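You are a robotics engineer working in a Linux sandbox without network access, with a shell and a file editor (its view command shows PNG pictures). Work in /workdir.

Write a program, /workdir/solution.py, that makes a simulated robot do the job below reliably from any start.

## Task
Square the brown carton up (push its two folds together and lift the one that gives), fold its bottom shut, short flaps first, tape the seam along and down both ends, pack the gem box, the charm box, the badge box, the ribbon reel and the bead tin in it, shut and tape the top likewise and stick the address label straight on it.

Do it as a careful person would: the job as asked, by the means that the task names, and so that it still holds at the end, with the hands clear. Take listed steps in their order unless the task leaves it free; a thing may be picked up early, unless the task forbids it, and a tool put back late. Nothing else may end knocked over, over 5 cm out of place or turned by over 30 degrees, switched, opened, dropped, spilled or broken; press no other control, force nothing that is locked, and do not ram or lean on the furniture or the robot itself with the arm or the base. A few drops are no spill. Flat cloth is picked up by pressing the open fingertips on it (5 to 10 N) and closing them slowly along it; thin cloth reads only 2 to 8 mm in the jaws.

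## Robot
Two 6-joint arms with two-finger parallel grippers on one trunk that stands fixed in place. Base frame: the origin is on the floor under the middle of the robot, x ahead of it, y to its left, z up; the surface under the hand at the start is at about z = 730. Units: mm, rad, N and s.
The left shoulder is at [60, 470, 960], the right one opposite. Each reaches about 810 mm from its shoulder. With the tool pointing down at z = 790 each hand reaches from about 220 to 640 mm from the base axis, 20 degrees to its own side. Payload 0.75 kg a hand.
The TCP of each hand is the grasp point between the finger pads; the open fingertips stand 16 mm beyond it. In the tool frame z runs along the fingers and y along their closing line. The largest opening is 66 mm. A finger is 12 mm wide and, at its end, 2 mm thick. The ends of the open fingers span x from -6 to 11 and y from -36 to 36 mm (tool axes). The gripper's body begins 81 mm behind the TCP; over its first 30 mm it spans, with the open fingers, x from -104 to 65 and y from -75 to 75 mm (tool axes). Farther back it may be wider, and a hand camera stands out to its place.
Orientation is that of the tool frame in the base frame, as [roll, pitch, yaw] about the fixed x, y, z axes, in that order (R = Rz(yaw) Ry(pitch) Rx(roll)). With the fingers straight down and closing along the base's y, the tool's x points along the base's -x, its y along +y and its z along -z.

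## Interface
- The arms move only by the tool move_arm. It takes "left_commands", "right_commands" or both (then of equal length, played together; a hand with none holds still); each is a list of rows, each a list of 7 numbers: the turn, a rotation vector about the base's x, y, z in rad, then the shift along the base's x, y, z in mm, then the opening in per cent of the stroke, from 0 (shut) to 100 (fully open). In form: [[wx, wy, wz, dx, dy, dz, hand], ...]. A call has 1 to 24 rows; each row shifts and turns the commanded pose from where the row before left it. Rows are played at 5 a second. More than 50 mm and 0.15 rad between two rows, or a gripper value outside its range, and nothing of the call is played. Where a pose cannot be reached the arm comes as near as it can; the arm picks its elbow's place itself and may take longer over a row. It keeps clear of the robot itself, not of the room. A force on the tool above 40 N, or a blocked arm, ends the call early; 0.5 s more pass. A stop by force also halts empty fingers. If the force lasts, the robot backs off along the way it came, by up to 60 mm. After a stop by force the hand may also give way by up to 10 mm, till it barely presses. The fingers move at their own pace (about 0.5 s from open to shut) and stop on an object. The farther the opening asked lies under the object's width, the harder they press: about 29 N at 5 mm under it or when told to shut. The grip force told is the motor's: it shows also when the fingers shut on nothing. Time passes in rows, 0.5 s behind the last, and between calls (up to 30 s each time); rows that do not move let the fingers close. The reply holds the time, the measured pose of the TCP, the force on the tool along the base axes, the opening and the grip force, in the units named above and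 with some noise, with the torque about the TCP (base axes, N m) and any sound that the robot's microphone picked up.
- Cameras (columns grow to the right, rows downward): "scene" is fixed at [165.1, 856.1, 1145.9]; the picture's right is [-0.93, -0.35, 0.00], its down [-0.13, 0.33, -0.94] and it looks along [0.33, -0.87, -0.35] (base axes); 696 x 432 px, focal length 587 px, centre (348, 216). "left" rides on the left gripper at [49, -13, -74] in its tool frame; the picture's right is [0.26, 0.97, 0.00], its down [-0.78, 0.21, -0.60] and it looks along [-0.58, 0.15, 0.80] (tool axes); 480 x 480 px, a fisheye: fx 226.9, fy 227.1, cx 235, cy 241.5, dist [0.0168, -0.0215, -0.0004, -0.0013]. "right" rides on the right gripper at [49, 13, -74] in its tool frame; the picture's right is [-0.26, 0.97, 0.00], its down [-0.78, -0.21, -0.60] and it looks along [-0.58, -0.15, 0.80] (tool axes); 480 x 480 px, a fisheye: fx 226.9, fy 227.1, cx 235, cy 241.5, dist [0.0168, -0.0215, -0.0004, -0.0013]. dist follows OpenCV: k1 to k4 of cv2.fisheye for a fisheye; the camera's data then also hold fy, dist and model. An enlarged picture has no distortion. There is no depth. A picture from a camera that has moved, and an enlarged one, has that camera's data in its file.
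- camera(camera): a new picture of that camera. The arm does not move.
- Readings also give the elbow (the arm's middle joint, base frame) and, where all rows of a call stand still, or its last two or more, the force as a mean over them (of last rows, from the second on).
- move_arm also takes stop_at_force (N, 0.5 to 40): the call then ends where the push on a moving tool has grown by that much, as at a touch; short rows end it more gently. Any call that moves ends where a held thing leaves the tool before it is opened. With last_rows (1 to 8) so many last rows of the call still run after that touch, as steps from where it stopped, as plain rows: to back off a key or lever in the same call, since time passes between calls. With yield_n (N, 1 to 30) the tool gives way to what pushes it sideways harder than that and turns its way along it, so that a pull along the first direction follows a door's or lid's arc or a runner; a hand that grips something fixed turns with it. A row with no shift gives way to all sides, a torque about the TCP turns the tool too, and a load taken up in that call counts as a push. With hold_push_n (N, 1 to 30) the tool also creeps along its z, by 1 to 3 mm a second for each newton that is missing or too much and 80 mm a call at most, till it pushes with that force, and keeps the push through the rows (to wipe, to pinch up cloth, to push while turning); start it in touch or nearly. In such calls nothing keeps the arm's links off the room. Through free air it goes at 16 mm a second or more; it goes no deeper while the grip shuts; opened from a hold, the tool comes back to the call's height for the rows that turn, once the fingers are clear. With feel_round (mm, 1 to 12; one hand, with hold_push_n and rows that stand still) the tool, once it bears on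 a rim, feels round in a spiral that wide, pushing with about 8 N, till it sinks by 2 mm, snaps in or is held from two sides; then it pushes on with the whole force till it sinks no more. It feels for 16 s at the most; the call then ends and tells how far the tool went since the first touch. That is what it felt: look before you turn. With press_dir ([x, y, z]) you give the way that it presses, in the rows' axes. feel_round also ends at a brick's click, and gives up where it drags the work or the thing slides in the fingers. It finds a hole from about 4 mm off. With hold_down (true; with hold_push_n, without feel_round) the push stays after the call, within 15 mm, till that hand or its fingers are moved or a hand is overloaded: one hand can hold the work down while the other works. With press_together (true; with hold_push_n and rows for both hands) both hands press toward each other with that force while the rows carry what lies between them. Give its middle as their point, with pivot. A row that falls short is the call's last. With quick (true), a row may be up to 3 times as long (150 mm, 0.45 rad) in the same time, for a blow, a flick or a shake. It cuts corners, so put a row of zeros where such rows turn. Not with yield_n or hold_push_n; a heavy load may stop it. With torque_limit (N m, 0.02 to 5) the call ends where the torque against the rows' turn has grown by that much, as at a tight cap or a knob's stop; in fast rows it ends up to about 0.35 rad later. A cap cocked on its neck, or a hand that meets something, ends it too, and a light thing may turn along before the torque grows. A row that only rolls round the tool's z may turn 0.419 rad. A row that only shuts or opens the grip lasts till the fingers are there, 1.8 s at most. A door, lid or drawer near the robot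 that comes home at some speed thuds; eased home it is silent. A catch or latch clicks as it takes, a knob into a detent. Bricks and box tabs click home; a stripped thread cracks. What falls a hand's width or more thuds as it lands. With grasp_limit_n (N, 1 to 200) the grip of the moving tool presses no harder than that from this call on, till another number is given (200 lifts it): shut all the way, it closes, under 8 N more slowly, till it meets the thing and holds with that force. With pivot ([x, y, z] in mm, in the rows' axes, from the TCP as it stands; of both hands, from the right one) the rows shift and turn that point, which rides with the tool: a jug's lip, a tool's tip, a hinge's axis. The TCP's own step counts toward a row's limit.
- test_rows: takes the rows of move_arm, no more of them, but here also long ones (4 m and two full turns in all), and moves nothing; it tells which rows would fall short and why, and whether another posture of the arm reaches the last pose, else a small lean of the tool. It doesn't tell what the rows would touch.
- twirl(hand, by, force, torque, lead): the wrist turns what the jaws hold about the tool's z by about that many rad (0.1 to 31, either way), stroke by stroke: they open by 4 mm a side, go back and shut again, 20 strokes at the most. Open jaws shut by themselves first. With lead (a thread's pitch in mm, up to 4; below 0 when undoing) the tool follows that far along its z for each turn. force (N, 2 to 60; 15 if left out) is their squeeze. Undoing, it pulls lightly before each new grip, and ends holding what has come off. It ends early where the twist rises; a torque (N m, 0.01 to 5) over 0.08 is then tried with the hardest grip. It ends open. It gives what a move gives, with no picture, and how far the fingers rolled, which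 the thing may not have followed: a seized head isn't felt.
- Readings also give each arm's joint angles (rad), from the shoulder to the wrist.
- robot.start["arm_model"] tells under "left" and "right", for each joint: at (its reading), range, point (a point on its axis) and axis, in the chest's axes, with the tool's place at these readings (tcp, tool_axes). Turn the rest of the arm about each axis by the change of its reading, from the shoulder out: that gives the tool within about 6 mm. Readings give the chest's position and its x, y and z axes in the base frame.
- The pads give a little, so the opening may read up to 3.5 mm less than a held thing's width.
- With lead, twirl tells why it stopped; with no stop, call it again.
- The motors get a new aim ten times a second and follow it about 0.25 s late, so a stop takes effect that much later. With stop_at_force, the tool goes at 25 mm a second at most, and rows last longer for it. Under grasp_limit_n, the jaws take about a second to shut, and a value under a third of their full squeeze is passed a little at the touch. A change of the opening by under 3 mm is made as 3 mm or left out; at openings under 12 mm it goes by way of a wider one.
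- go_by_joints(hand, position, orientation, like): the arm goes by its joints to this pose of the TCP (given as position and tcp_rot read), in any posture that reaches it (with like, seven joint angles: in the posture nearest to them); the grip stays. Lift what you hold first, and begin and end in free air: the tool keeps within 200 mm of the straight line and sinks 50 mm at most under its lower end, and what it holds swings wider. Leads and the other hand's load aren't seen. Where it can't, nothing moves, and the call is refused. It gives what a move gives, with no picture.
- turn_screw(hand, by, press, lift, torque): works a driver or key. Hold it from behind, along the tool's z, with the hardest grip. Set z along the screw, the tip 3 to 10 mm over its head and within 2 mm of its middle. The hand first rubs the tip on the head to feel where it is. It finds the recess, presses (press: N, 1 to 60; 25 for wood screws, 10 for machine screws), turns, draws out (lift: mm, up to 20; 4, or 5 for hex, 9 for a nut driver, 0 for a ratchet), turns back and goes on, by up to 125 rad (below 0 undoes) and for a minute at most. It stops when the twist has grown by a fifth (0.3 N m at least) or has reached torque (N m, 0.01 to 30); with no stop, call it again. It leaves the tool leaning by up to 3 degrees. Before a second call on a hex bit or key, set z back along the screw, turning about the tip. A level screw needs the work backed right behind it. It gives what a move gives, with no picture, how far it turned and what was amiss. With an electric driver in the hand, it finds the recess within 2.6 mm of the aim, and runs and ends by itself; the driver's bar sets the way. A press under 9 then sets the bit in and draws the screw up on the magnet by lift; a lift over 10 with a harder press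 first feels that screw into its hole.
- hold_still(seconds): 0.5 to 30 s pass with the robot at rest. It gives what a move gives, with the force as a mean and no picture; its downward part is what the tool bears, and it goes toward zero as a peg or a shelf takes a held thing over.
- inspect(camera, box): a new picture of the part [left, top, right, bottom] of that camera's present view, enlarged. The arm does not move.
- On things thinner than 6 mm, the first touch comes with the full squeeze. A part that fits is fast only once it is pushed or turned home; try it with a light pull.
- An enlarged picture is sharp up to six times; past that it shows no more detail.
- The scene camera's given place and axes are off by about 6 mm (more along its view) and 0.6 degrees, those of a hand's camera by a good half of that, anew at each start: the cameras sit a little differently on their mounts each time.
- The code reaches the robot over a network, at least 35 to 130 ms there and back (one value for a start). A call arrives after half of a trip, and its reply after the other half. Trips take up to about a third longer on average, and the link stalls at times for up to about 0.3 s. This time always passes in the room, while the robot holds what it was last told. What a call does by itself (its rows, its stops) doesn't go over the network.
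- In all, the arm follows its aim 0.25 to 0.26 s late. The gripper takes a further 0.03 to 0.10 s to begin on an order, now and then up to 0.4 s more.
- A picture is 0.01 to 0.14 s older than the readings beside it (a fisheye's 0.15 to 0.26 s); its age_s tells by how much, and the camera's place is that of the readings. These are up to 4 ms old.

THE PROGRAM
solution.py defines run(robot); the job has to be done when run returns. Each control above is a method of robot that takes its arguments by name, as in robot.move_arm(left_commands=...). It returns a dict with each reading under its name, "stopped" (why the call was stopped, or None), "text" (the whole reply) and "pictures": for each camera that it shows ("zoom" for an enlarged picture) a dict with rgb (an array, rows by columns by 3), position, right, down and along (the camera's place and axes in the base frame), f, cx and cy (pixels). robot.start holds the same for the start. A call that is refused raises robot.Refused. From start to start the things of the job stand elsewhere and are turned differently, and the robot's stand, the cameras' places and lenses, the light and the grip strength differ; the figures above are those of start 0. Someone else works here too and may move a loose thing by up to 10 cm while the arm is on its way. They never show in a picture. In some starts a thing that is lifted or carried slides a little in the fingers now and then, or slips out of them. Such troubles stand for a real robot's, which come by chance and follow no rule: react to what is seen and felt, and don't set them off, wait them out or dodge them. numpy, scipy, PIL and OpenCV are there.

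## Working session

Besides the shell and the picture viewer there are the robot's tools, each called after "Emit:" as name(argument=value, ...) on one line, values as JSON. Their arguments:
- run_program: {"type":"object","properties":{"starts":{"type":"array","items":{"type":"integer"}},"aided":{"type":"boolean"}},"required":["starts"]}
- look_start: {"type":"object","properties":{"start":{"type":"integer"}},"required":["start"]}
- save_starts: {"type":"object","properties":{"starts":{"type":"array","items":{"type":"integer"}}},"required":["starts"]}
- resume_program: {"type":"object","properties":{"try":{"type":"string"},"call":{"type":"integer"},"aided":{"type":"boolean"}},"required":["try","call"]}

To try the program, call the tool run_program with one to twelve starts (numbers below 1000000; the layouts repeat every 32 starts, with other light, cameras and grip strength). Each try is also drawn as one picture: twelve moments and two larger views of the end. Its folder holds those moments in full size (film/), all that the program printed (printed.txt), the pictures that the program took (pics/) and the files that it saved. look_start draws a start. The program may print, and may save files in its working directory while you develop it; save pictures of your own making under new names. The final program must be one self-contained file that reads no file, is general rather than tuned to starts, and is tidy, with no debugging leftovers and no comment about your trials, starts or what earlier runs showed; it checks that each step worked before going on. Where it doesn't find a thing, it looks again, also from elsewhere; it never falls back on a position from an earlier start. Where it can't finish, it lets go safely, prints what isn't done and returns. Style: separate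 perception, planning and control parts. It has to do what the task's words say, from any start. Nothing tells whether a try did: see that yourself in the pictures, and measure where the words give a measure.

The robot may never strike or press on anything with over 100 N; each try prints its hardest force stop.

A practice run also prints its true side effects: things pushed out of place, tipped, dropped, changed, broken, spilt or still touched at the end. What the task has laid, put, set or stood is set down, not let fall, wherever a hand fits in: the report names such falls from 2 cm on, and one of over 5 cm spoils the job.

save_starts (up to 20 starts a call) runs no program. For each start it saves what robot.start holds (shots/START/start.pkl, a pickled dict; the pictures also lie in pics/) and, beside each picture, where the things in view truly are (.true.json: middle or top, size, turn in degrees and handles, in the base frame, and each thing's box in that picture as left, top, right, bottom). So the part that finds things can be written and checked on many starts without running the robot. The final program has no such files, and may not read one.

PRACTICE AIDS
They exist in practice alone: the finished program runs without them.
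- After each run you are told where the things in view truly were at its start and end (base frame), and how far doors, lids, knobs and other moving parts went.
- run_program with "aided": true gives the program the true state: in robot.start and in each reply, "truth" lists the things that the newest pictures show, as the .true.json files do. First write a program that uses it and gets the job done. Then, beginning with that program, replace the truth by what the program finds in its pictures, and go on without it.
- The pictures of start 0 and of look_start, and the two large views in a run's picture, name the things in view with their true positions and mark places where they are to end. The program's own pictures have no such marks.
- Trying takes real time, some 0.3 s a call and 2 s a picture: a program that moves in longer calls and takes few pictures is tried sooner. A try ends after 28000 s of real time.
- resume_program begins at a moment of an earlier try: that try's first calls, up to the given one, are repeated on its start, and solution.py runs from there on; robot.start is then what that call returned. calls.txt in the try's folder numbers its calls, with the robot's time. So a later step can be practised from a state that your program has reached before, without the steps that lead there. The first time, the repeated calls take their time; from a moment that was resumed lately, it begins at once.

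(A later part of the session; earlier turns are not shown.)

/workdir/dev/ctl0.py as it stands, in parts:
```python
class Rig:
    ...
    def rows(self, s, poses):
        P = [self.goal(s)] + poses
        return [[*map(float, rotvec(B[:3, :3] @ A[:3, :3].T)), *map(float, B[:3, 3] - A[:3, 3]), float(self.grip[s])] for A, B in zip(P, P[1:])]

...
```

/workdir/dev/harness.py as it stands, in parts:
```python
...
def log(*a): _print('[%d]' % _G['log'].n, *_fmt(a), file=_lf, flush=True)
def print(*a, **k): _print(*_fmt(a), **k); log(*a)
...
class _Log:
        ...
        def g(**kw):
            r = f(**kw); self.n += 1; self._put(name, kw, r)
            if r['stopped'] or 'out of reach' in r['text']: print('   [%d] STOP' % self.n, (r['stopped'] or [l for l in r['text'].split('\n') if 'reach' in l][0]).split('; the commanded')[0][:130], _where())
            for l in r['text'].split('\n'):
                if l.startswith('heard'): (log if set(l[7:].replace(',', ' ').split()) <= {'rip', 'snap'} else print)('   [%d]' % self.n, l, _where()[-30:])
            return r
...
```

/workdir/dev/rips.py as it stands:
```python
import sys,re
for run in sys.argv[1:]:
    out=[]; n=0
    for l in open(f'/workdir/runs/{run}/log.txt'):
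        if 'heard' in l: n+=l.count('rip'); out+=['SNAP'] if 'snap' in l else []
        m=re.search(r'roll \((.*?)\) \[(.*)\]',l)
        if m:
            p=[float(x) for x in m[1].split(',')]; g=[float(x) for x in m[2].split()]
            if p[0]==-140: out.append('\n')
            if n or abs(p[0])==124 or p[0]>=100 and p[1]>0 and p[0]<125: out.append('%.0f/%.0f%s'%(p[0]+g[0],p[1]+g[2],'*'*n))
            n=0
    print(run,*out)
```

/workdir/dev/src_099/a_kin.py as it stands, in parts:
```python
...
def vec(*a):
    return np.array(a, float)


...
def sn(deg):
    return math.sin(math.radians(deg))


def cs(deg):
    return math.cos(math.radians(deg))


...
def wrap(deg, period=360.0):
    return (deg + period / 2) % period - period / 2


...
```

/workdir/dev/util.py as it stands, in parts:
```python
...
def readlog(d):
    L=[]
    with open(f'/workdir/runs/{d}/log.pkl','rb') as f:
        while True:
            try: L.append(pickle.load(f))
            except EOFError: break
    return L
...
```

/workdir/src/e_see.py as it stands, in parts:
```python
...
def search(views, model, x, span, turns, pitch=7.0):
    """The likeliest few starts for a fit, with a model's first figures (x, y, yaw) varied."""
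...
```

```bash
cd /workdir/dev; python3 tp.py 100_; grep -h "   light" ../runs/100_*/log.txt | awk '{printf "%s/%s ",$3,$4}'; echo; python3 rips.py 100_start128 100_start129 100_start131 100_start140 100_start154 | cut -c1-200; sed -n 2470,2477p ../solution.py
```

```text
100 128  B 21.8     4   -4 ++++++++++..+++ -1.5 -1.5 -1.8 -1.8 -2.2 -11.8 |  18  18 -24 -27 -27
100 128  B 21.8    18  -18 +++++++++++++++  0.2 -0.1 -0.4 -0.8 -1.3 -13.8 |  19  21 -18 -22 -21
100 128  T 21.8    11   -6 +++++++++++?.++ -1.3 -1.6 -1.9 -2.4 -2.9 -3.4 |  18  20 -24 -27 -28 -31 -31
100 128  T 21.8     4   -4                 -2.1 -2.2 -2.0 -3.4 -3.8 -5.0 |  19  19 -10 -14 -17
100 128  T 21.8    -1    1 +++++++++++++++ -1.5 -2.0 -1.5 -2.2 -2.6 -9.3 |  17  18 -15 -18 -17
100 129  B 22.0    -5    2 +++++++++++..++ -3.5 -3.5 -3.3 -3.1 -3.1 -11.0 |   9  10  -6 -12 -12 -13 -12
100 129  B 22.0    -6    2 +++++++++++++++ -3.2 -2.9 -2.7 -2.5 -2.9 -3.5 |  10  11  -7 -11 -12
100 129  T 21.8    -2    2 +++++++++++++++ -4.3 -4.0 -3.5 -3.6 -3.3 -3.4 |  12  12  -9 -14 -13
100 131  B 22.0     7   -5 ++++++++++++.++ -1.6 -1.8 -1.2 -1.0 -1.9 -2.1 |  18  18 -25 -29 -31
100 131  B 22.0    -4    3 +++++++++++++++ -2.6 -2.4 -2.6 -3.2 -3.3 -4.9 |  16  16 -13 -16 -19
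100 131  T 21.8    -4    2 +++++++++++++++ -2.3 -2.1 -1.8 -5.3 -6.1 -7.1 |  16  16 -12 -14 -16
100 132  B 22.0    -3    4 +++++++++++++++ -1.2 -1.6 -2.5 -3.1 -3.5 -4.6 |  13  14 -14 -16 -15
100 132  T 21.7    -2    0 +++++++++++++++  3.7  3.6  3.4  2.7  1.8  0.3 |  10  15  -8 -10  -8
100 134  B 21.8   -13   10 +++++++++++++++ -3.5 -3.7 -3.3 -3.5 -3.8 -4.1 |  13  14  -9 -12 -11
100 134  T 21.8    -6    6 +++++++++++++++ -2.7 -2.5 -2.5 -2.6 -2.9 -3.3 |  11  13 -11 -13 -11
100 137  B 21.8    -3    5 +++++++++++++++ -1.9 -2.4 -4.2 -5.5 -7.6 -8.9 |  17  17 -13 -18 -21
100 137  T 22.1    -4    8 +++++++++++++++ -2.7 -2.8 -3.5 -4.0 -4.8 -6.1 |  18  18 -12 -15 -18
100 138  B 22.0    -2    4 +++++++++++++++ -2.5 -2.5 -2.5 -2.9 -3.0 -4.1 |  14  15 -10 -12 -11
100 138  T 22.0    -2    3 +++++++++++++++ -2.8 -2.8 -2.4 -3.1 -3.3 -4.1 |  17  16 -11 -13 -11
100 139  B 22.0     1   -0 +++++++++++++++ -2.4 -2.2 -1.8 -1.6 -1.7 -9.8 |  16  17 -13 -15 -20
100 139  T 21.7    -5    2 +++++++++++++++ -3.0 -2.6 -2.2 -2.5 -2.4 -3.9 |  16  16 -10 -12 -12
100 140  B 21.9    -3    2 +++++++++++..++ -2.8 -2.9 -2.8 -2.6 -2.7 -3.1 |  11  12  -9  -9 -10 -11 -10
100 140  B 21.9     1   -1 +++++++++++++++ -2.5 -2.6 -2.6 -2.7 -3.3 -4.1 |  14  16 -15 -18 -16
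100 140  T 21.9     4   -3 +++++++++++++++ -2.6 -2.7 -2.3 -2.9 -2.9 -3.8 |  13  14 -18 -28 -29
100 148  B 22.8     2   -0 +++++++++++++++ -0.4 -1.0 -0.8 -1.8 -2.5 -3.5 |  21  21 -22 -25 -29
100 148  T 22.1     4   -2 +++++++++++++++ -2.2 -2.6 -2.8 -3.3 -3.8 -5.0 |  17  18 -15 -22 -21
100 154  B 22.1     1    1 +++++++++++..++ -3.2 -2.9 -2.6 -2.6 -2.4 -2.9 |  11  13  -8  -8  -9 -11 -12
100 154  B 21.8     1    1 +++++++++++++++ -3.7 -3.6 -3.4 -3.6 -3.5 -3.9 |  10  14  -7  -9 -17
100 154  T 21.8    -2    4 +++++++++++++++ -3.5 -3.3 -3.2 -3.1 -3.3 -3.6 |  12  13  -7 -11 -10
100 157  B 21.8   446   20                  | 
100 157  B 22.0     3   -1 +++++++++++++++ -2.4 -2.3 -1.9 -2.0 -1.8 -2.4 |  15  17 -12 -15 -15
100 157  T 21.8    -4    6 +++++++++++++++ -2.6 -2.4 -2.2 -2.1 -2.2 -3.0 |  14  16 -15 -16 -15
23.9/21.8 24.0/21.8 24.2/21.8 24.4/21.8 24.5/21.8 20.1/22.0 19.7/22.0 19.9/22.0 24.8/22.0 25.3/22.0 25.2/22.0 19.9/22.0 19.6/22.0 20.1/21.8 20.0/21.8 23.5/21.8 23.2/21.8 16.3/22.0 17.6/22.0 16.8/22.0 16.9/22.0 19.7/21.9 20.4/21.9 19.6/21.9 24.0/21.8 24.8/21.8 18.7/21.8 19.9/21.8 20.3/21.8 17.7/21.8 17.5/21.8 
100_start128 
 -106/-50* -106/-16* -98/10* -51/10** -6/10** 44/10** 95/10* 123/0 SNAP 100/-10* SNAP 97/-44 97/-13 
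 -105/-47* -103/-11* -95/12* -46/12** 3/12** 50/11* 100/11** 124/-2 106/-10* SNAP 102/-41 103/-8 
 SNAP -106/-50** SNAP -104/-16** -100/11* -52/10** -8/10* 43/10** 95/9** 108/9 100/-12 97/-6 96/0 SNAP 93/-42 93/-13 
 -105/-51* SNAP -105/-17** -99/10* -52/10** -5/10* 45/9** 95/8** 108/7 114/-16* SNAP 110/-49* 107/-18* SNAP 
 SNAP -107/-48** SNAP -106/-13** -101/10* -51/10** 1/10* 46/10** 96/9*** 119/3 109/-7* SNAP 106/-42** SNAP 107/-10** SNAP
100_start129 
 -115/-48* -114/-16* -50/8** -5/9* 47/9*** 98/9*** 122/1 118/-10 112/-4 112/2 111/-45 112/-13 SNAP 
 -114/-50* -113/-17* -98/9* -50/9** -7/9* 41/10*** 91/9** 105/8* 117/-13* 113/-47* 112/-17* SNAP 
 -112/-49* -112/-15* -99/8* -49/8** -6/8* 46/8** 94/9** 107/9 115/-12* SNAP 110/-48** SNAP 111/-16** SNAP
100_start131 
 -106/-45* -106/-13* -48/10** -9/11* 44/11** 94/10** 108/10* 99/-9* SNAP 95/-41 93/-11 
 -108/-49* -108/-15* -101/9* -52/10** -12/9* 41/9* 91/9** 104/7* 111/-12* 108/-45* 105/-15* SNAP 
 -108/-51* SNAP -108/-19** -100/10* -51/10** -4/10* 45/7** 95/6** 108/5* 112/-14* SNAP 110/-49** SNAP 108/-18** SNAP
100_start140 
 -113/-46* -112/-14* -100/9* -50/9** -5/9** 45/9*** 93/9* 107/9* 115/-12 115/-8 114/-0 113/-47 114/-16 SNAP 
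 -110/-50* -108/-18* -99/10* -51/9** -6/9** 40/9*** 90/9* 105/8* 109/-12* 106/-48* 108/-16* SNAP 
 -111/-55* SNAP -110/-17** -103/9* -56/9* -8/10** 39/9** 89/9** 103/8* 106/-13* SNAP 96/-45 95/-17
100_start154 
 -113/-48* -111/-15* -98/9* -50/9** -4/9* 48/9** 96/10** 108/9 116/-9 116/-7 115/-2 113/-46 112/-14 SNAP 
 -114/-50* -110/-17* -96/8* -48/8** -1/9* 45/8** 95/8* 108/8* 117/-12* 115/-48* 107/-17* SNAP 
 -112/-52* SNAP -111/-17** -99/8* -49/9** -6/9** 46/9** 96/9** 109/8 117/-12* SNAP 113/-48** SNAP 114/-18** SNAP
    for tilt in (30, 55, 70):
        crew.move(right=lay(0, 10, tilt), step=6, turn=0.08)
        crew.move(right=lay(30, 20, tilt), step=4)
        log('   drawn', tilt, crew.arm['right'].lag)
        if np.linalg.norm(crew.arm['right'].lag) < 12:
            return crew.move(right=lay(60, 80, tilt))
    raise Stuck('the label clings to the fingers')
```

```bash
cd /workdir/dev; grep -h "TG gun" -B3 ../runs/100_start129/log.txt | cut -c1-200 | head -40; python3 - <<'EOF'
from u2 import *
L=readlog('100_start129')
for n,name,kw,r in L:
    if name=='camera' and kw['camera']=='scene':
        for t in r['truth']:
            if 'gun' in t['name'] or t['name']=='brown carton' or 'tape' in t['name']: print(n,t)
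        break
EOF
```

```text
[235]    roll (-100, 12, 22) [ 3.1  5.9 -3.5]
[236]    [236] heard: rip, rip ut_carton:2356 tape_seam:2307>
[236]    roll (-45, 12, 22) [-5.4  3.7 -3.5]
[237]       TG gun [ 4.1 -1.   1.8] {'yaw': -42.0, 'tilt': 90} lean 22 carton [-0.3 80.4  0.9] -39.0 90
--
[241]    roll (50, 12, 31.0) [-3.4  2.5 -3.1]
[242]    [242] heard: rip, rip, rip ut_carton:2356 tape_seam:2311>
[242]    roll (100, 12, 36.0) [-2.5  2.9 -3.1]
[243]       TG gun [2.9 0.1 1.5] {'yaw': -42.0, 'tilt': 90} lean 36 carton [-5.  84.3  0.9] -36.0 90
[247]    roll (114, 12, 42) [  8.5   5.2 -11. ]
[249]    roll (130, -10, 65) [ 1.2 -1.9  1.4]
[250]    roll (124, -10, 65) [-6.3 -2.1 -0.4]
[251]       TG gun [ 2.7  0.3 -1.9] {'yaw': -42.0, 'tilt': 91} lean 64 carton [-7.1 85.1  0.9] -36.0 90
--
[319]    roll (-100, 12, 22) [ 2.1  6.6 -3.2]
[320]    [320] heard: rip, rip ut_carton:2356 tape_seam:2307>
[320]    roll (-45, 12, 22) [-5.   7.6 -2.9]
[321]       TG gun [ 3.1 -1.3  1.3] {'yaw': -38.0, 'tilt': 89} lean 22 carton [ 2.5 77.3  0.9] -36.0 90
--
[325]    roll (50, 12, 31.0) [-9.1  7.2 -2.5]
[326]    [326] heard: rip, rip ut_carton:2356 tape_seam:2311>
[326]    roll (100, 12, 36.0) [-8.6  6.2 -2.9]
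[327]       TG gun [ 3.5 -0.6  0.9] {'yaw': -38.0, 'tilt': 89} lean 37 carton [ 2.7 73.7  0.9] -36.0 90
--
[333]    roll (130, -10, 65) [-2.4  3.1 -1.1]
[334]    [334] heard: rip ut_carton:2356 tape_seam:2319>
[334]    roll (124, -10, 65) [-7.3  3.8 -3.2]
[335]       TG gun [ 3.4 -0.1 -2.5] {'yaw': -37.0, 'tilt': 90} lean 65 carton [ 0.9 76.1  0.9] -36.0 90
--
[665]    roll (-100, 12, 22) [ 1.   5.1 -4.3]
[666]    [666] heard: rip, rip ut_carton:2356 tape_seam:2307>
[666]    roll (-45, 12, 22) [-3.9  8.2 -4. ]
[667]       TG gun [ 3.3 -1.1  2.3] {'yaw': -33.0, 'tilt': 89} lean 22 carton [  3.3 -79.    0.8] -31.0 90
--
[671]    roll (50, 12, 31.0) [-4.5  6.8 -3.6]
[672]    [672] heard: rip, rip ut_carton:2356 tape_seam:2311>
[672]    roll (100, 12, 36.0) [-6.2  6.2 -3.3]
[673]       TG gun [ 2.6 -0.5  0.7] {'yaw': -32.0, 'tilt': 89} lean 36 carton [  5.2 -74.3   0.8] -29.0 90
--
[681]    roll (130, -10, 65) [-0.9  1.4 -0.5]
237 {'name': 'brown carton', 'centre': [358.0, -138.0, 851.0], 'size': [220.0, 91.0, 4.0], 'yaw': -39.0, 'tilt': 90, 'foot_top_z': [806.0, 897.0]}
237 {'name': 'red tape gun', 'centre': [440.0, -104.0, 1060.0], 'size': [307.0, 125.0, 58.0], 'yaw': -42.0, 'tilt': 90, 'foot_top_z': [894.0, 1226.0], 'handles': [[401.0, -69.0, 1139.0]]}
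```

```bash
cd /workdir/dev; cat > tp3.py <<'EOF'
from u2 import *
import re
for d in sorted(glob.glob('/workdir/runs/%s_start*'%sys.argv[1])):
    run=d[14:]; L={n:r for n,name,kw,r in readlog(run) if name=='camera'}; cur=None; rows=[]; ph='B'; last=''
    for l in open(d+'/log.txt'):
        if '== pack' in l: ph='T'
        m=re.search(r'\] carton \[(.*?)\] \S+ err \[(.*?)\] (\S+)',l)
        if m: K=(np.array(m[1].split(),float),float(m[3]))
        if re.search(r'\]    gun 0',l): cur=dict(ph=ph,o=[],tape='',K=K); rows.append(cur)
        m=re.search(r'\[(\d+)\]\s+TG gun',l)
        if m and len(cur['o'])<3:
            T={t['name']:t for t in L[int(m[1])]['truth']}; g=T['red tape gun']; c=T['brown carton']; yaw=cur['K'][0][2]+wrap(c['yaw']-cur['K'][0][2],180)
            y=vec(-sn(yaw),cs(yaw),0); x=vec(cs(yaw),sn(yaw),0); cc=np.array(c['centre']); mid=cc-y*np.sign((cc[:2]-cur['K'][0][:2])@y[:2])*76.75
            G=np.array(g['centre']); H=np.array(g['handles'][0]); R=G+(G-H)/np.linalg.norm(G-H)*141
            dy=wrap(g['yaw']-c['yaw'],180)
            cur['o'].append('s%4.0f lat%4.0f yaw%3.0f(%3.0f)'%((R-mid)@x,(R-mid)@y,dy,wrap(yaw-cur['K'][0][2])))
        m=re.search(r'   tape (.*)',l)
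        if m and cur: cur['tape']=''.join('+' if (t=='+' or (t!='?' and float(t)>2.5)) else '?' if t=='?' else '.' for t in m[1].split())
    for r in rows: print(run[9:],r['ph'],r['tape'][9:13].ljust(4),'%3d %4.1f'%(r['K'][0][4],r['K'][1]),' | '.join(r['o']))
EOF
python3 tp3.py 100
```

```text
128 B +..+  93 -1.6 s-119 lat   4 yaw -4(  2) | s  38 lat -10 yaw -6(  5) | s  94 lat  21 yaw-22(  5)
128 B ++++  92 -0.5 s-116 lat  -2 yaw  3(  0) | s  40 lat  -8 yaw  1(  0) | s  89 lat  21 yaw-11(  0)
128 T ++?.  90  0.1 s-119 lat  11 yaw -8(  0) | s  35 lat   4 yaw -6(  1) | s  94 lat  52 yaw-21(  1)
128 T       88  0.5 s-122 lat   8 yaw -3(  0) | s  33 lat   4 yaw -3(  1) | s  88 lat  18 yaw -6(  1)
128 T ++++  87  0.3 s-122 lat   4 yaw -2(  0) | s  36 lat  -5 yaw -4(  3) | s  89 lat  -0 yaw -6(  3)
129 B ++..  92 -2.4 s-120 lat   3 yaw -3(  2) | s  36 lat -10 yaw -6(  5) | s  92 lat -17 yaw -6(  5)
129 B ++++  90 -0.6 s-122 lat   6 yaw -2(  1) | s  31 lat   6 yaw -2(  1) | s  91 lat   2 yaw -1(  1)
129 T ++++  91 -0.3 s-120 lat   9 yaw -2(  0) | s  34 lat  -0 yaw -3(  2) | s  90 lat  -4 yaw -3(  2)
131 B +++.  93 -0.2 s-121 lat  10 yaw -6(  0) | s  30 lat  -3 yaw -6(  2) | s  89 lat  33 yaw-20(  2)
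131 B ++++  93  0.1 s-124 lat   5 yaw -3(  0) | s  27 lat   5 yaw -3(  0) | s  84 lat   6 yaw -3(  0)
131 T ++++  88  0.5 s-123 lat   7 yaw -2( -1) | s  28 lat   4 yaw  0( -1) | s  86 lat   5 yaw -2( -1)
132 B ++++  93 -0.1 s-121 lat   4 yaw -5(  0) | s  31 lat   3 yaw -4(  0) | s  91 lat   2 yaw -4(  1)
132 T ++++  88  1.1 s-128 lat   1 yaw -1( -1) | s  25 lat   1 yaw -2(  0) | s  84 lat  -2 yaw -2(  0)
134 B ++++  94  0.1 s-113 lat   3 yaw -3(  1) | s  40 lat   3 yaw -2(  1) | s  92 lat  -1 yaw -2(  1)
134 T ++++  88  0.3 s-115 lat   2 yaw -1(  0) | s  39 lat   2 yaw -2(  1) | s  93 lat  -2 yaw -2(  1)
137 B ++++  93 -1.2 s-119 lat   5 yaw -3(  1) | s  26 lat   2 yaw -4(  2) | s  87 lat   2 yaw -5(  2)
137 T ++++  88  0.0 s-122 lat   8 yaw -3(  0) | s  31 lat   1 yaw -3(  2) | s  86 lat  -5 yaw -4(  3)
138 B ++++  93 -0.7 s-118 lat   5 yaw -2(  1) | s  36 lat   1 yaw -2(  1) | s  90 lat   2 yaw -3(  1)
138 T ++++  89 -0.1 s-122 lat   8 yaw -3(  0) | s  31 lat   7 yaw -2(  0) | s  85 lat   7 yaw -1(  0)
139 B ++++  92 -1.3 s-114 lat   5 yaw -3(  1) | s  42 lat  -8 yaw -5(  4) | s  92 lat  -3 yaw -9(  4)
139 T ++++  89 -0.0 s-116 lat   8 yaw -3(  0) | s  37 lat   8 yaw -1(  0) | s  89 lat   4 yaw -1(  0)
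140 B ++..  93 -3.2 s-121 lat   6 yaw -6(  3) | s  32 lat  -6 yaw -8(  6) | s  90 lat -16 yaw -8(  6)
140 B ++++  89 -1.3 s-122 lat   7 yaw -3(  1) | s  29 lat  -2 yaw -5(  3) | s  90 lat  -4 yaw -7(  4)
140 T ++++  90 -0.5 s-124 lat  10 yaw -4(  0) | s  30 lat  -4 yaw -7(  4) | s  92 lat  23 yaw-17(  4)
148 B ++++  94 -0.8 s-119 lat   9 yaw -5(  1) | s  34 lat  -5 yaw -6(  3) | s  95 lat  30 yaw-20(  4)
148 T ++++  88  0.6 s-117 lat   6 yaw -3( -1) | s  35 lat  -5 yaw -5(  2) | s  89 lat   0 yaw -6(  2)
154 B ++..  91 -1.1 s-121 lat   6 yaw -3(  1) | s  35 lat -11 yaw -6(  5) | s  89 lat -13 yaw -6(  5)
154 B ++++  89 -1.5 s-123 lat   9 yaw -3(  2) | s  30 lat   5 yaw -3(  2) | s  89 lat   3 yaw -2(  2)
154 T ++++  90 -0.4 s-121 lat   4 yaw -2(  0) | s  34 lat   4 yaw -1(  0) | s  90 lat  -1 yaw  0(  0)
157 B ++++  93 -1.5 s-120 lat   3 yaw -3(  1) | s  34 lat  -3 yaw -3(  2) | s  87 lat  -6 yaw -6(  3)
157 T ++++  88 -0.8 s-124 lat   7 yaw -2(  1) | s  29 lat   4 yaw -2(  1) | s  85 lat   0 yaw -2(  1)
```

```bash
cd /workdir/dev; for s in 132 138 140; do grep -A14 "\] label -" ../runs/100_start$s/log.txt | cut -c1-150; echo; done; grep -h "drawn" ../runs/100_*/log.txt ../runs/099_*/log.txt ../runs/097_*/log.txt| awk '{$1="";print}' | tr '\n' ';'
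```

```text
[788] label -40.0 40 1
[794]       unsettled right [-0.4 -1.3 -1.5] [ -7.6  11.3   5.1 -21.   -1.3  14.9]
[798]       unsettled right [ 0.6 -0.1  1.9] [ -7.4   3.3  -1.3 -12.9   1.    8.1]
[810]    label [-4.5 -1.2 -0.5 12.5] 0.91
[810] carton [453 -32 165 733  88  90  90  84  86  47] 0.67 err [0.3 3.2 3.5] 0.4 | BBF=90 BTF=90 BW=88 FBF=90 FTF=90 LBF=90 LTF=90 LW=92 RBF=90 RTF=9
[815]       unsettled right [ 0.8  0.1 -0.6] [-5.3  6.2 -8.7  0.6  4.3 -3.3]
[816] laid [2.7 0.1 3.2]
[822]    drawn 30 [-2.1 -0.5 -1.2]
[822] the right hand cannot reach its place; backing off
[822]      at [822] stick_label:2522 lay_label:2507 draw_off:2475 move:1679
[835] carton [457 -32 167 733  88  90  90  85  87  47] 0.81 err [0.7 3.  3. ] 0.8 | BBF=90 BTF=90 BW=88 FBF=90 FTF=90 LBF=90 LTF=90 LW=92 RBF=90 RTF=9
[841] carton [458 -32 167 733  88  90  90  85  87  47] 0.83 err [1.1 3.1 2.7] 0.7 | BBF=90 BTF=90 BW=88 FBF=90 FTF=90 LBF=90 LTF=90 LW=92 RBF=90 RTF=9
[841]    label on top [-3.4 33.   0.2]
[842] == label 842 (cpu 2) [458 -32 167  88]
[842] rss 216

[684] label -20.0 25.0 1
[705]    label [-2.5  0.7  0.  15.4] 0.92
[705] carton [416 -14 155 728  89  90  90  85  90  47] 0.72 err [10.1 -0.7 -2.3] -0.0 | BBF=90 BTF=90 BW=89 FBF=90 FTF=90 LBF=90 LTF=93 LW=91 RBF=90 R
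[710]       unsettled right [ 0.5  1.2 -0.4] [ 0.2  2.4 -6.4  6.3  2.9  5. ]
[711] laid [ 1.6 -1.2  1.2]
[716]    drawn 30 [-0.2  0.3  0.4]
[716] the right hand cannot reach its place; backing off
[716]      at [716] stick_label:2522 lay_label:2507 draw_off:2475 move:1679
[730] carton [413 -14 155 728  89  90  89  84  86  47] 0.70 err [ 9.8  0.3 -1.9] 0.4 | BBF=90 BTF=90 BW=89 FBF=90 FTF=90 LBF=90 LTF=91 LW=91 RBF=90 RT
[736] carton [413 -13 155 728  90  90  90  84  85  47] 0.74 err [10.4  0.9 -1.7] 0.1 | BBF=90 BTF=90 BW=89 FBF=90 FTF=90 LBF=90 LTF=91 LW=91 RBF=90 RT
[736]    label on top [-4.9 34.6  0. ]
[737] == label 737 (cpu 2) [413 -13 155  90]
[737] rss 209

[768] label -20.0 25.0 1
[775]       unsettled right [ 0.9 -0.7  3.8] [ 0.4 -8.  -0.6  2.6 -7.1 -0.4]
[779]       unsettled right [-0.7  1.1 -1. ] [-1.7 -4.2 -0.5 -3.7 -2.6 -1.4]
[790]    label [-2.1  0.4 -0.1 16.5] 0.97
[790] carton [409 -31 157 730  91  90  89  85  93  47] 0.73 err [-0.2 -4.7 -0.1] -0.5 | BBF=90 BTF=90 BW=90 FBF=90 FTF=90 LBF=90 LTF=93 LW=90 RBF=90 R
[795]       unsettled right [0.7 0.4 0.3] [ 2.8 -9.1 -1.3  4.5  2.4 -2.5]
[796] laid [2.1 1.5 4.8]
[801]    drawn 30 [0.1 2.2 3.6]
[801] the right hand cannot reach its place; backing off
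[801]      at [801] stick_label:2522 lay_label:2507 draw_off:2475 move:1679
[806]    [806] STOP right hand out of reach, approached as far as the arm can: row 4 (row 4: joint 5 at its end (1 is at the shoulder); short by 15.0 
[819] carton [409 -31 157 731  90  90  89  85  94  47] 0.76 err [-1.5 -4.2  0.9] -0.6 | BBF=90 BTF=90 BW=90 FBF=90 FTF=90 LBF=90 LTF=92 LW=90 RBF=90 R
[825] carton [409 -31 157 731  90  90  89  85  95  47] 0.83 err [-1.2 -3.7  0.8] -0.6 | BBF=90 BTF=90 BW=90 FBF=90 FTF=90 LBF=90 LTF=92 LW=90 RBF=90 R
[825]    label on top [-4.8 30.4  0.5]
[826] == label 826 (cpu 2) [409 -31 157  90]

 drawn 30 [-1.8 0.8 3.1]; drawn 30 [-0. 1.1 2.2]; drawn 30 [-21. 16. -7.3]; drawn 55 [-0.8 -1. -0.4]; drawn 30 [-2.1 -0.5 -1.2]; drawn 30 [-1.2 0.5 1.4]; drawn 30 [-0.5 0.8 1.7]; drawn 30 [-0.2 0.3 0.4]; drawn 30 [-0.2 -0.2 1.2]; drawn 30 [0.1 2.2 3.6]; drawn 30 [-0.1 0.8 0.4]; drawn 30 [1.3 0.3 0.5]; drawn 30 [0.6 0.6 0.2]; drawn 30 [1.2 1.8 4.2]; drawn 30 [-3.9 1.4 0.8]; drawn 30 [-0.2 -0.4 -2.1]; drawn 30 [-0.3 -0.5 1.4]; drawn 30 [-0.6 1.2 1.2]; drawn 30 [-3.2 1.9 1.8]; drawn 30 [-0.7 -2.1 1.8]; drawn 30 [ 0.3 -0.5 1.3]; drawn 30 [ 0.2 -0.8 0.7]; drawn 30 [-1.3 1.5 1. ]; drawn 30 [-1.5 0.1 1.4]; drawn 30 [-1.3 0.1 0.4]; drawn 30 [-2.1 1.7 1.1]; drawn 30 [-0.4 -0.1 0.9]; drawn 30 [-0.7 0. 1.2];
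```

```bash
cd /workdir/dev; sed -n '/== turn/,/== tape2/p' ../runs/100_start132/log.txt | cut -c1-190 | grep -v "roll\|heard\|TG" | head -90
```

```text
[317] == turn 317 (cpu 6) [392 -25  50  89]
[320] gem box [459 375 110 732] 0.99 err [-4.1  4.2] 0.4
[320] spot [405  45 135 111  64  23  53  55  39  54]
[327]       unsettled left [ 0.1  0.8 -0.7] [ 3.5 -2.7 -1.8 -1.1 -0.1 -0. ]
[339] carton [407  44 135 732  87  -1  -1  -1   0  47] 0.87 err [-0.5  3.1  2.4] 1.1 | BBF=90 BTF=-0 BW=88 FBF=90 FTF=-0 LBF=90 LTF=0 LW=92 RBF=90 RTF=-0 RW=92
[347] gem box [457 376 110 732] 1.00 err [-5.9  5.1] 0.3
[351] pick gem box 20.0 23.0 0.0 0.0 48.3 [ 0.7  0.6 -1. ]
[356]    held [-0.4  0.4 -0.8  0.3 -0.3 -0. ] 1.0
[359] carton [405  42 137 732  87  -1  -3   0   3  47] 0.91 err [0.6 2.  2.4] 1.5 | BBF=90 BTF=0 BW=88 FBF=90 FTF=-0 LBF=90 LTF=0 LW=92 RBF=90 RTF=-0 RW=92
[364]       unsettled left [-0.6 -0.4 -1.6] [  2.8 -15.3  21.9  -3.8  -9.8   1.2]
[365]    down [-0.9 -1.   2. ]
[366]    down [-1.9 -0.2  0.7]
[370]    in gem b True [ 2.4  3.1 -0. ] []
[370] gem box [432  40  47 740] 0.98 err [-3.4  4.1] 0.5
[373] badge box [701 380  49 732] 1.00 err [-3.1  6.3] 0.9
[380] badge box [701 382  49 733] 1.00 err [-3.1  7.9] 1.0
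[384]       unsettled left [ 0.4  1.3 -1.8] [-1.1  4.8  3.8 -0.9 -3.1  0.2]
[385]    [385] STOP stopped in row 4 (left hand): the force on the tool passed its limit at 40 N (the readings are from after the stop) <pack:2446 pack_item:2436 take_item:2389>
[385] a move ended early; backing off
[385]      at [385] pack_item:2436 take_item:2389 move:1687
[399] carton [405  42 136 732  87  -1  -1  -1   1  47] 0.86 err [0.  3.2 2.5] 0.9 | BBF=90 BTF=0 BW=88 FBF=90 FTF=-0 LBF=90 LTF=0 LW=92 RBF=90 RTF=-0 RW=92
[402] badge box [703 380  49 733] 1.00 err [-3.8  6.1] 0.2
[409] badge box [703 381  49 733] 0.95 err [-3.8  7.3] 0.2
[413]       unsettled left [ 0.9  0.8 -0.3] [-0.7 -5.7  7.4 -4.1 -9.1  0.1]
[415] pick badge box 2.04 23.0 -24.0 -5.0 44.5 [ 0.3 -0.1  0.8]
[420]    held [ 4.7  0.6 -1.3 -0.7  0.4  0.7] 1.0
[423] carton [361   8 135 732  90  -1   1  -1   3  47] 0.81 err [1.5 2.2 2.4] 0.6 | BBF=90 BTF=2 BW=88 FBF=90 FTF=-0 LBF=90 LTF=0 LW=92 RBF=90 RTF=-0 RW=92
[423] the carton was moved; backing off
[423]      at [423] pack_item:2438 put_in:2408
[438] carton [363   6 134 732  87   0   0  -1   2  47] 0.82 err [0.7 3.3 2.2] 0.3 | BBF=90 BTF=2 BW=88 FBF=90 FTF=-0 LBF=90 LTF=0 LW=92 RBF=90 RTF=-0 RW=92
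[444] badge box [695 384 210 733] 0.86 err [-3.6  6.3] 0.3
[451] badge box [695 386 210 733] 1.00 err [-3.6  7.5] 0.4
[455]       unsettled left [0.2 0.6 2.6] [ 0.5 -7.3  3.3  1.3 -6.1 -2.3]
[457] pick badge box 9.5 23.0 -16.0 -5.0 44.1 [ 3.7 -2.2  4.2]
[462]    held [ 2.4  1.   2.1 -0.3  0.2  0.6] 0.99
[465] carton [364   5 135 732  88  -2   1  -1   3  47] 0.96 err [2.2 1.4 2.3] 0.6 | BBF=90 BTF=2 BW=88 FBF=90 FTF=-0 LBF=90 LTF=0 LW=92 RBF=90 RTF=-0 RW=92
[468]    down [ 0.  -1.1 -0.6]
[469]    down [ 1.   1.1 -3.9]
[473]    in badge True [-3.6 -0.4 -0.9] []
[473] badge box [366  48  43 738] 0.91 err [-0.8  2.8] 0.1
[476] ribbon reel [292 442  -1 733] 1.00 err [-4.9  3. ] -9.1
[483] ribbon reel [292 444   0 734] 1.00 err [-5.1  4.8] -7.9
[487]       unsettled left [0.1 0.2 2.4] [ 3.4 -8.8  2.5 -1.5  2.2  2. ]
[489] pick ribbon reel 20.0 23.0 0 0 50.5 [ 0.1  0.  -0.2]
[493]    held [-0.2 -0.5  0.7  0.4 -0.2  0.1] 1.0
[496] carton [365   5 135 732  85  -1   0  -1   3  47] 0.98 err [1.2 3.9 2.4] 0.8 | BBF=90 BTF=2 BW=88 FBF=90 FTF=-0 LBF=90 LTF=0 LW=92 RBF=90 RTF=-0 RW=92
[501]       unsettled left [ 0.4 -0.8  0.9] [-0.2 -4.1 -0.7  5.3 -1.  -2.6]
[502]    down [ 1.  -1.9  1.8]
[503]    down [ 1.6 -1.9 -0.7]
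[507]    in ribbo True [-3.8  1.8  0.5] []
[507] ribbon reel [ 318  -11 -151  741] 1.00 err [-1.3  2.4] -20.5
[510] bead tin [555 309  -1 734] 0.73 err [-4.4  4.8] -30.4
[517] bead tin [554 309  -2 735] 1.00 err [-5.1  5. ] -30.7
[521] pick bead tin 20.0 23.0 0 0 52.1 [0.  0.1 0.5]
[525]    held [-1.1  0.1  1.4  0.1  0.3 -0. ] 1.0
[528] carton [365   4 135 732  85  -1   0  -1   3  47] 0.93 err [0.5 3.3 2.5] 0.7 | BBF=90 BTF=2 BW=88 FBF=90 FTF=-0 LBF=90 LTF=0 LW=92 RBF=90 RTF=-0 RW=92
[533]       unsettled left [ 1.  -2.8  2.1] [  3.5 -20.2  19.9   0.1 -11.6   3.6]
[534]    down [-1.  -0.5  3.2]
[535]    down [ 0.1 -2.7  5.5]
[539]    in bead  True [1.1 2.1 1.5] []
[539] bead tin [395  29  32 771] 0.88 err [-4.5  4.1] 30.2
[542] charm box [306 350  66 733] 0.96 err [-4.1  2.8] 0.8
[549] charm box [306 350  66 732] 1.00 err [-4.3  3. ] 1.0
[553]       unsettled left [ 1.5 -1.1  1.9] [ 2.1 -6.7  5.5 -5.6 -5.6  5.7]
[555] pick charm box 20.0 23.0 0.0 0.0 47.9 [ 0.7 -0.8 -0.1]
[561]    held [-1.3  0.5  0.3 -1.1  2.7  0.1] 0.95
[564] carton [365   4 135 733  84  -1   0  -1   3  47] 0.96 err [0.5 3.6 2.5] 0.7 | BBF=90 BTF=2 BW=88 FBF=90 FTF=-0 LBF=90 LTF=0 LW=92 RBF=90 RTF=-0 RW=92
[569]       unsettled left [-0.8  0.3  0.2] [-2.3 -8.5  8.   0.2  5.6  1.5]
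[570]    down [ 1.  -0.6  2.4]
[571]    down [ 0.5 -0.9  2.7]
[575]    in charm True [-0.1 -1.6  0.8] []
[575] charm box [ 344  -14 -135  771] 0.78 err [-1.8  2.3] -0.0
[576] == pack 576 (cpu 6) [365   4 135  84]
[584] carton [364   6 134 732  87   0   0  -1   3  47] 0.78 err [1.2 3.4 2.5] 0.5 | BBF=90 BTF=2 BW=88 FBF=90 FTF=-0 LBF=90 LTF=0 LW=92 RBF=90 RTF=-0 RW=92
[584] spot [415 -15 152  98  19  13  32  28  20  34  35  69]
[599] carton [415 -12 152 733  88  -3  -3  -1   2  47] 0.84 err [0.8 2.9 2.9] 1.4 | BBF=90 BTF=1 BW=88 FBF=90 FTF=0 LBF=90 LTF=0 LW=92 RBF=90 RTF=-0 RW=92
[608]    short [ 2.6  3.6 -1.1] [-7.3  1.8  1.9]
[611]    pinch [18.2, 35.7]
[622] carton [415 -17 151 733  88  85  85  -1   1  47] 0.88 err [1.2 2.8 2.6] 1.3 | BBF=90 BTF=1 BW=88 FBF=90 FTF=0 LBF=90 LTF=76 LW=92 RBF=90 RTF=89 RW=92
[627]    near [ 1.   3.8 -3.6]
[628]    near [  0.2  12.8 -12.6]
[628] a long flap catches on the short ones; backing off
[628]      at [628] shut_carton:2355 fold_long_flaps:2207
[642] carton [421  20 160 733  88  85  85   7   1  47] 0.88 err [0.5 3.1 2.7] 0.6 | BBF=90 BTF=1 BW=88 FBF=90 FTF=8 LBF=90 LTF=76 LW=92 RBF=90 RTF=88 RW=92
[642] spot [415 -15 152  98  19  13  32  28  20  34  35  69]
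[658] carton [420 -13 153 733  88  85  84   7   1  47] 0.86 err [0.4 2.4 1.6] 1.0 | BBF=90 BTF=1 BW=88 FBF=90 FTF=8 LBF=90 LTF=76 LW=92 RBF=90 RTF=88 RW=92
[665]    short [ 1.5 -4.4 -6.3] [ 5.9 -5.3 13.5]
[667]    short [ 1.6  0.  -3.6] [ 0.7 -6.1 17. ]
[669]    short [ 0.3 -2.8 -4.3] [2.1 0.3 2.3]
[672]    pinch [13.7, 15.6]
```

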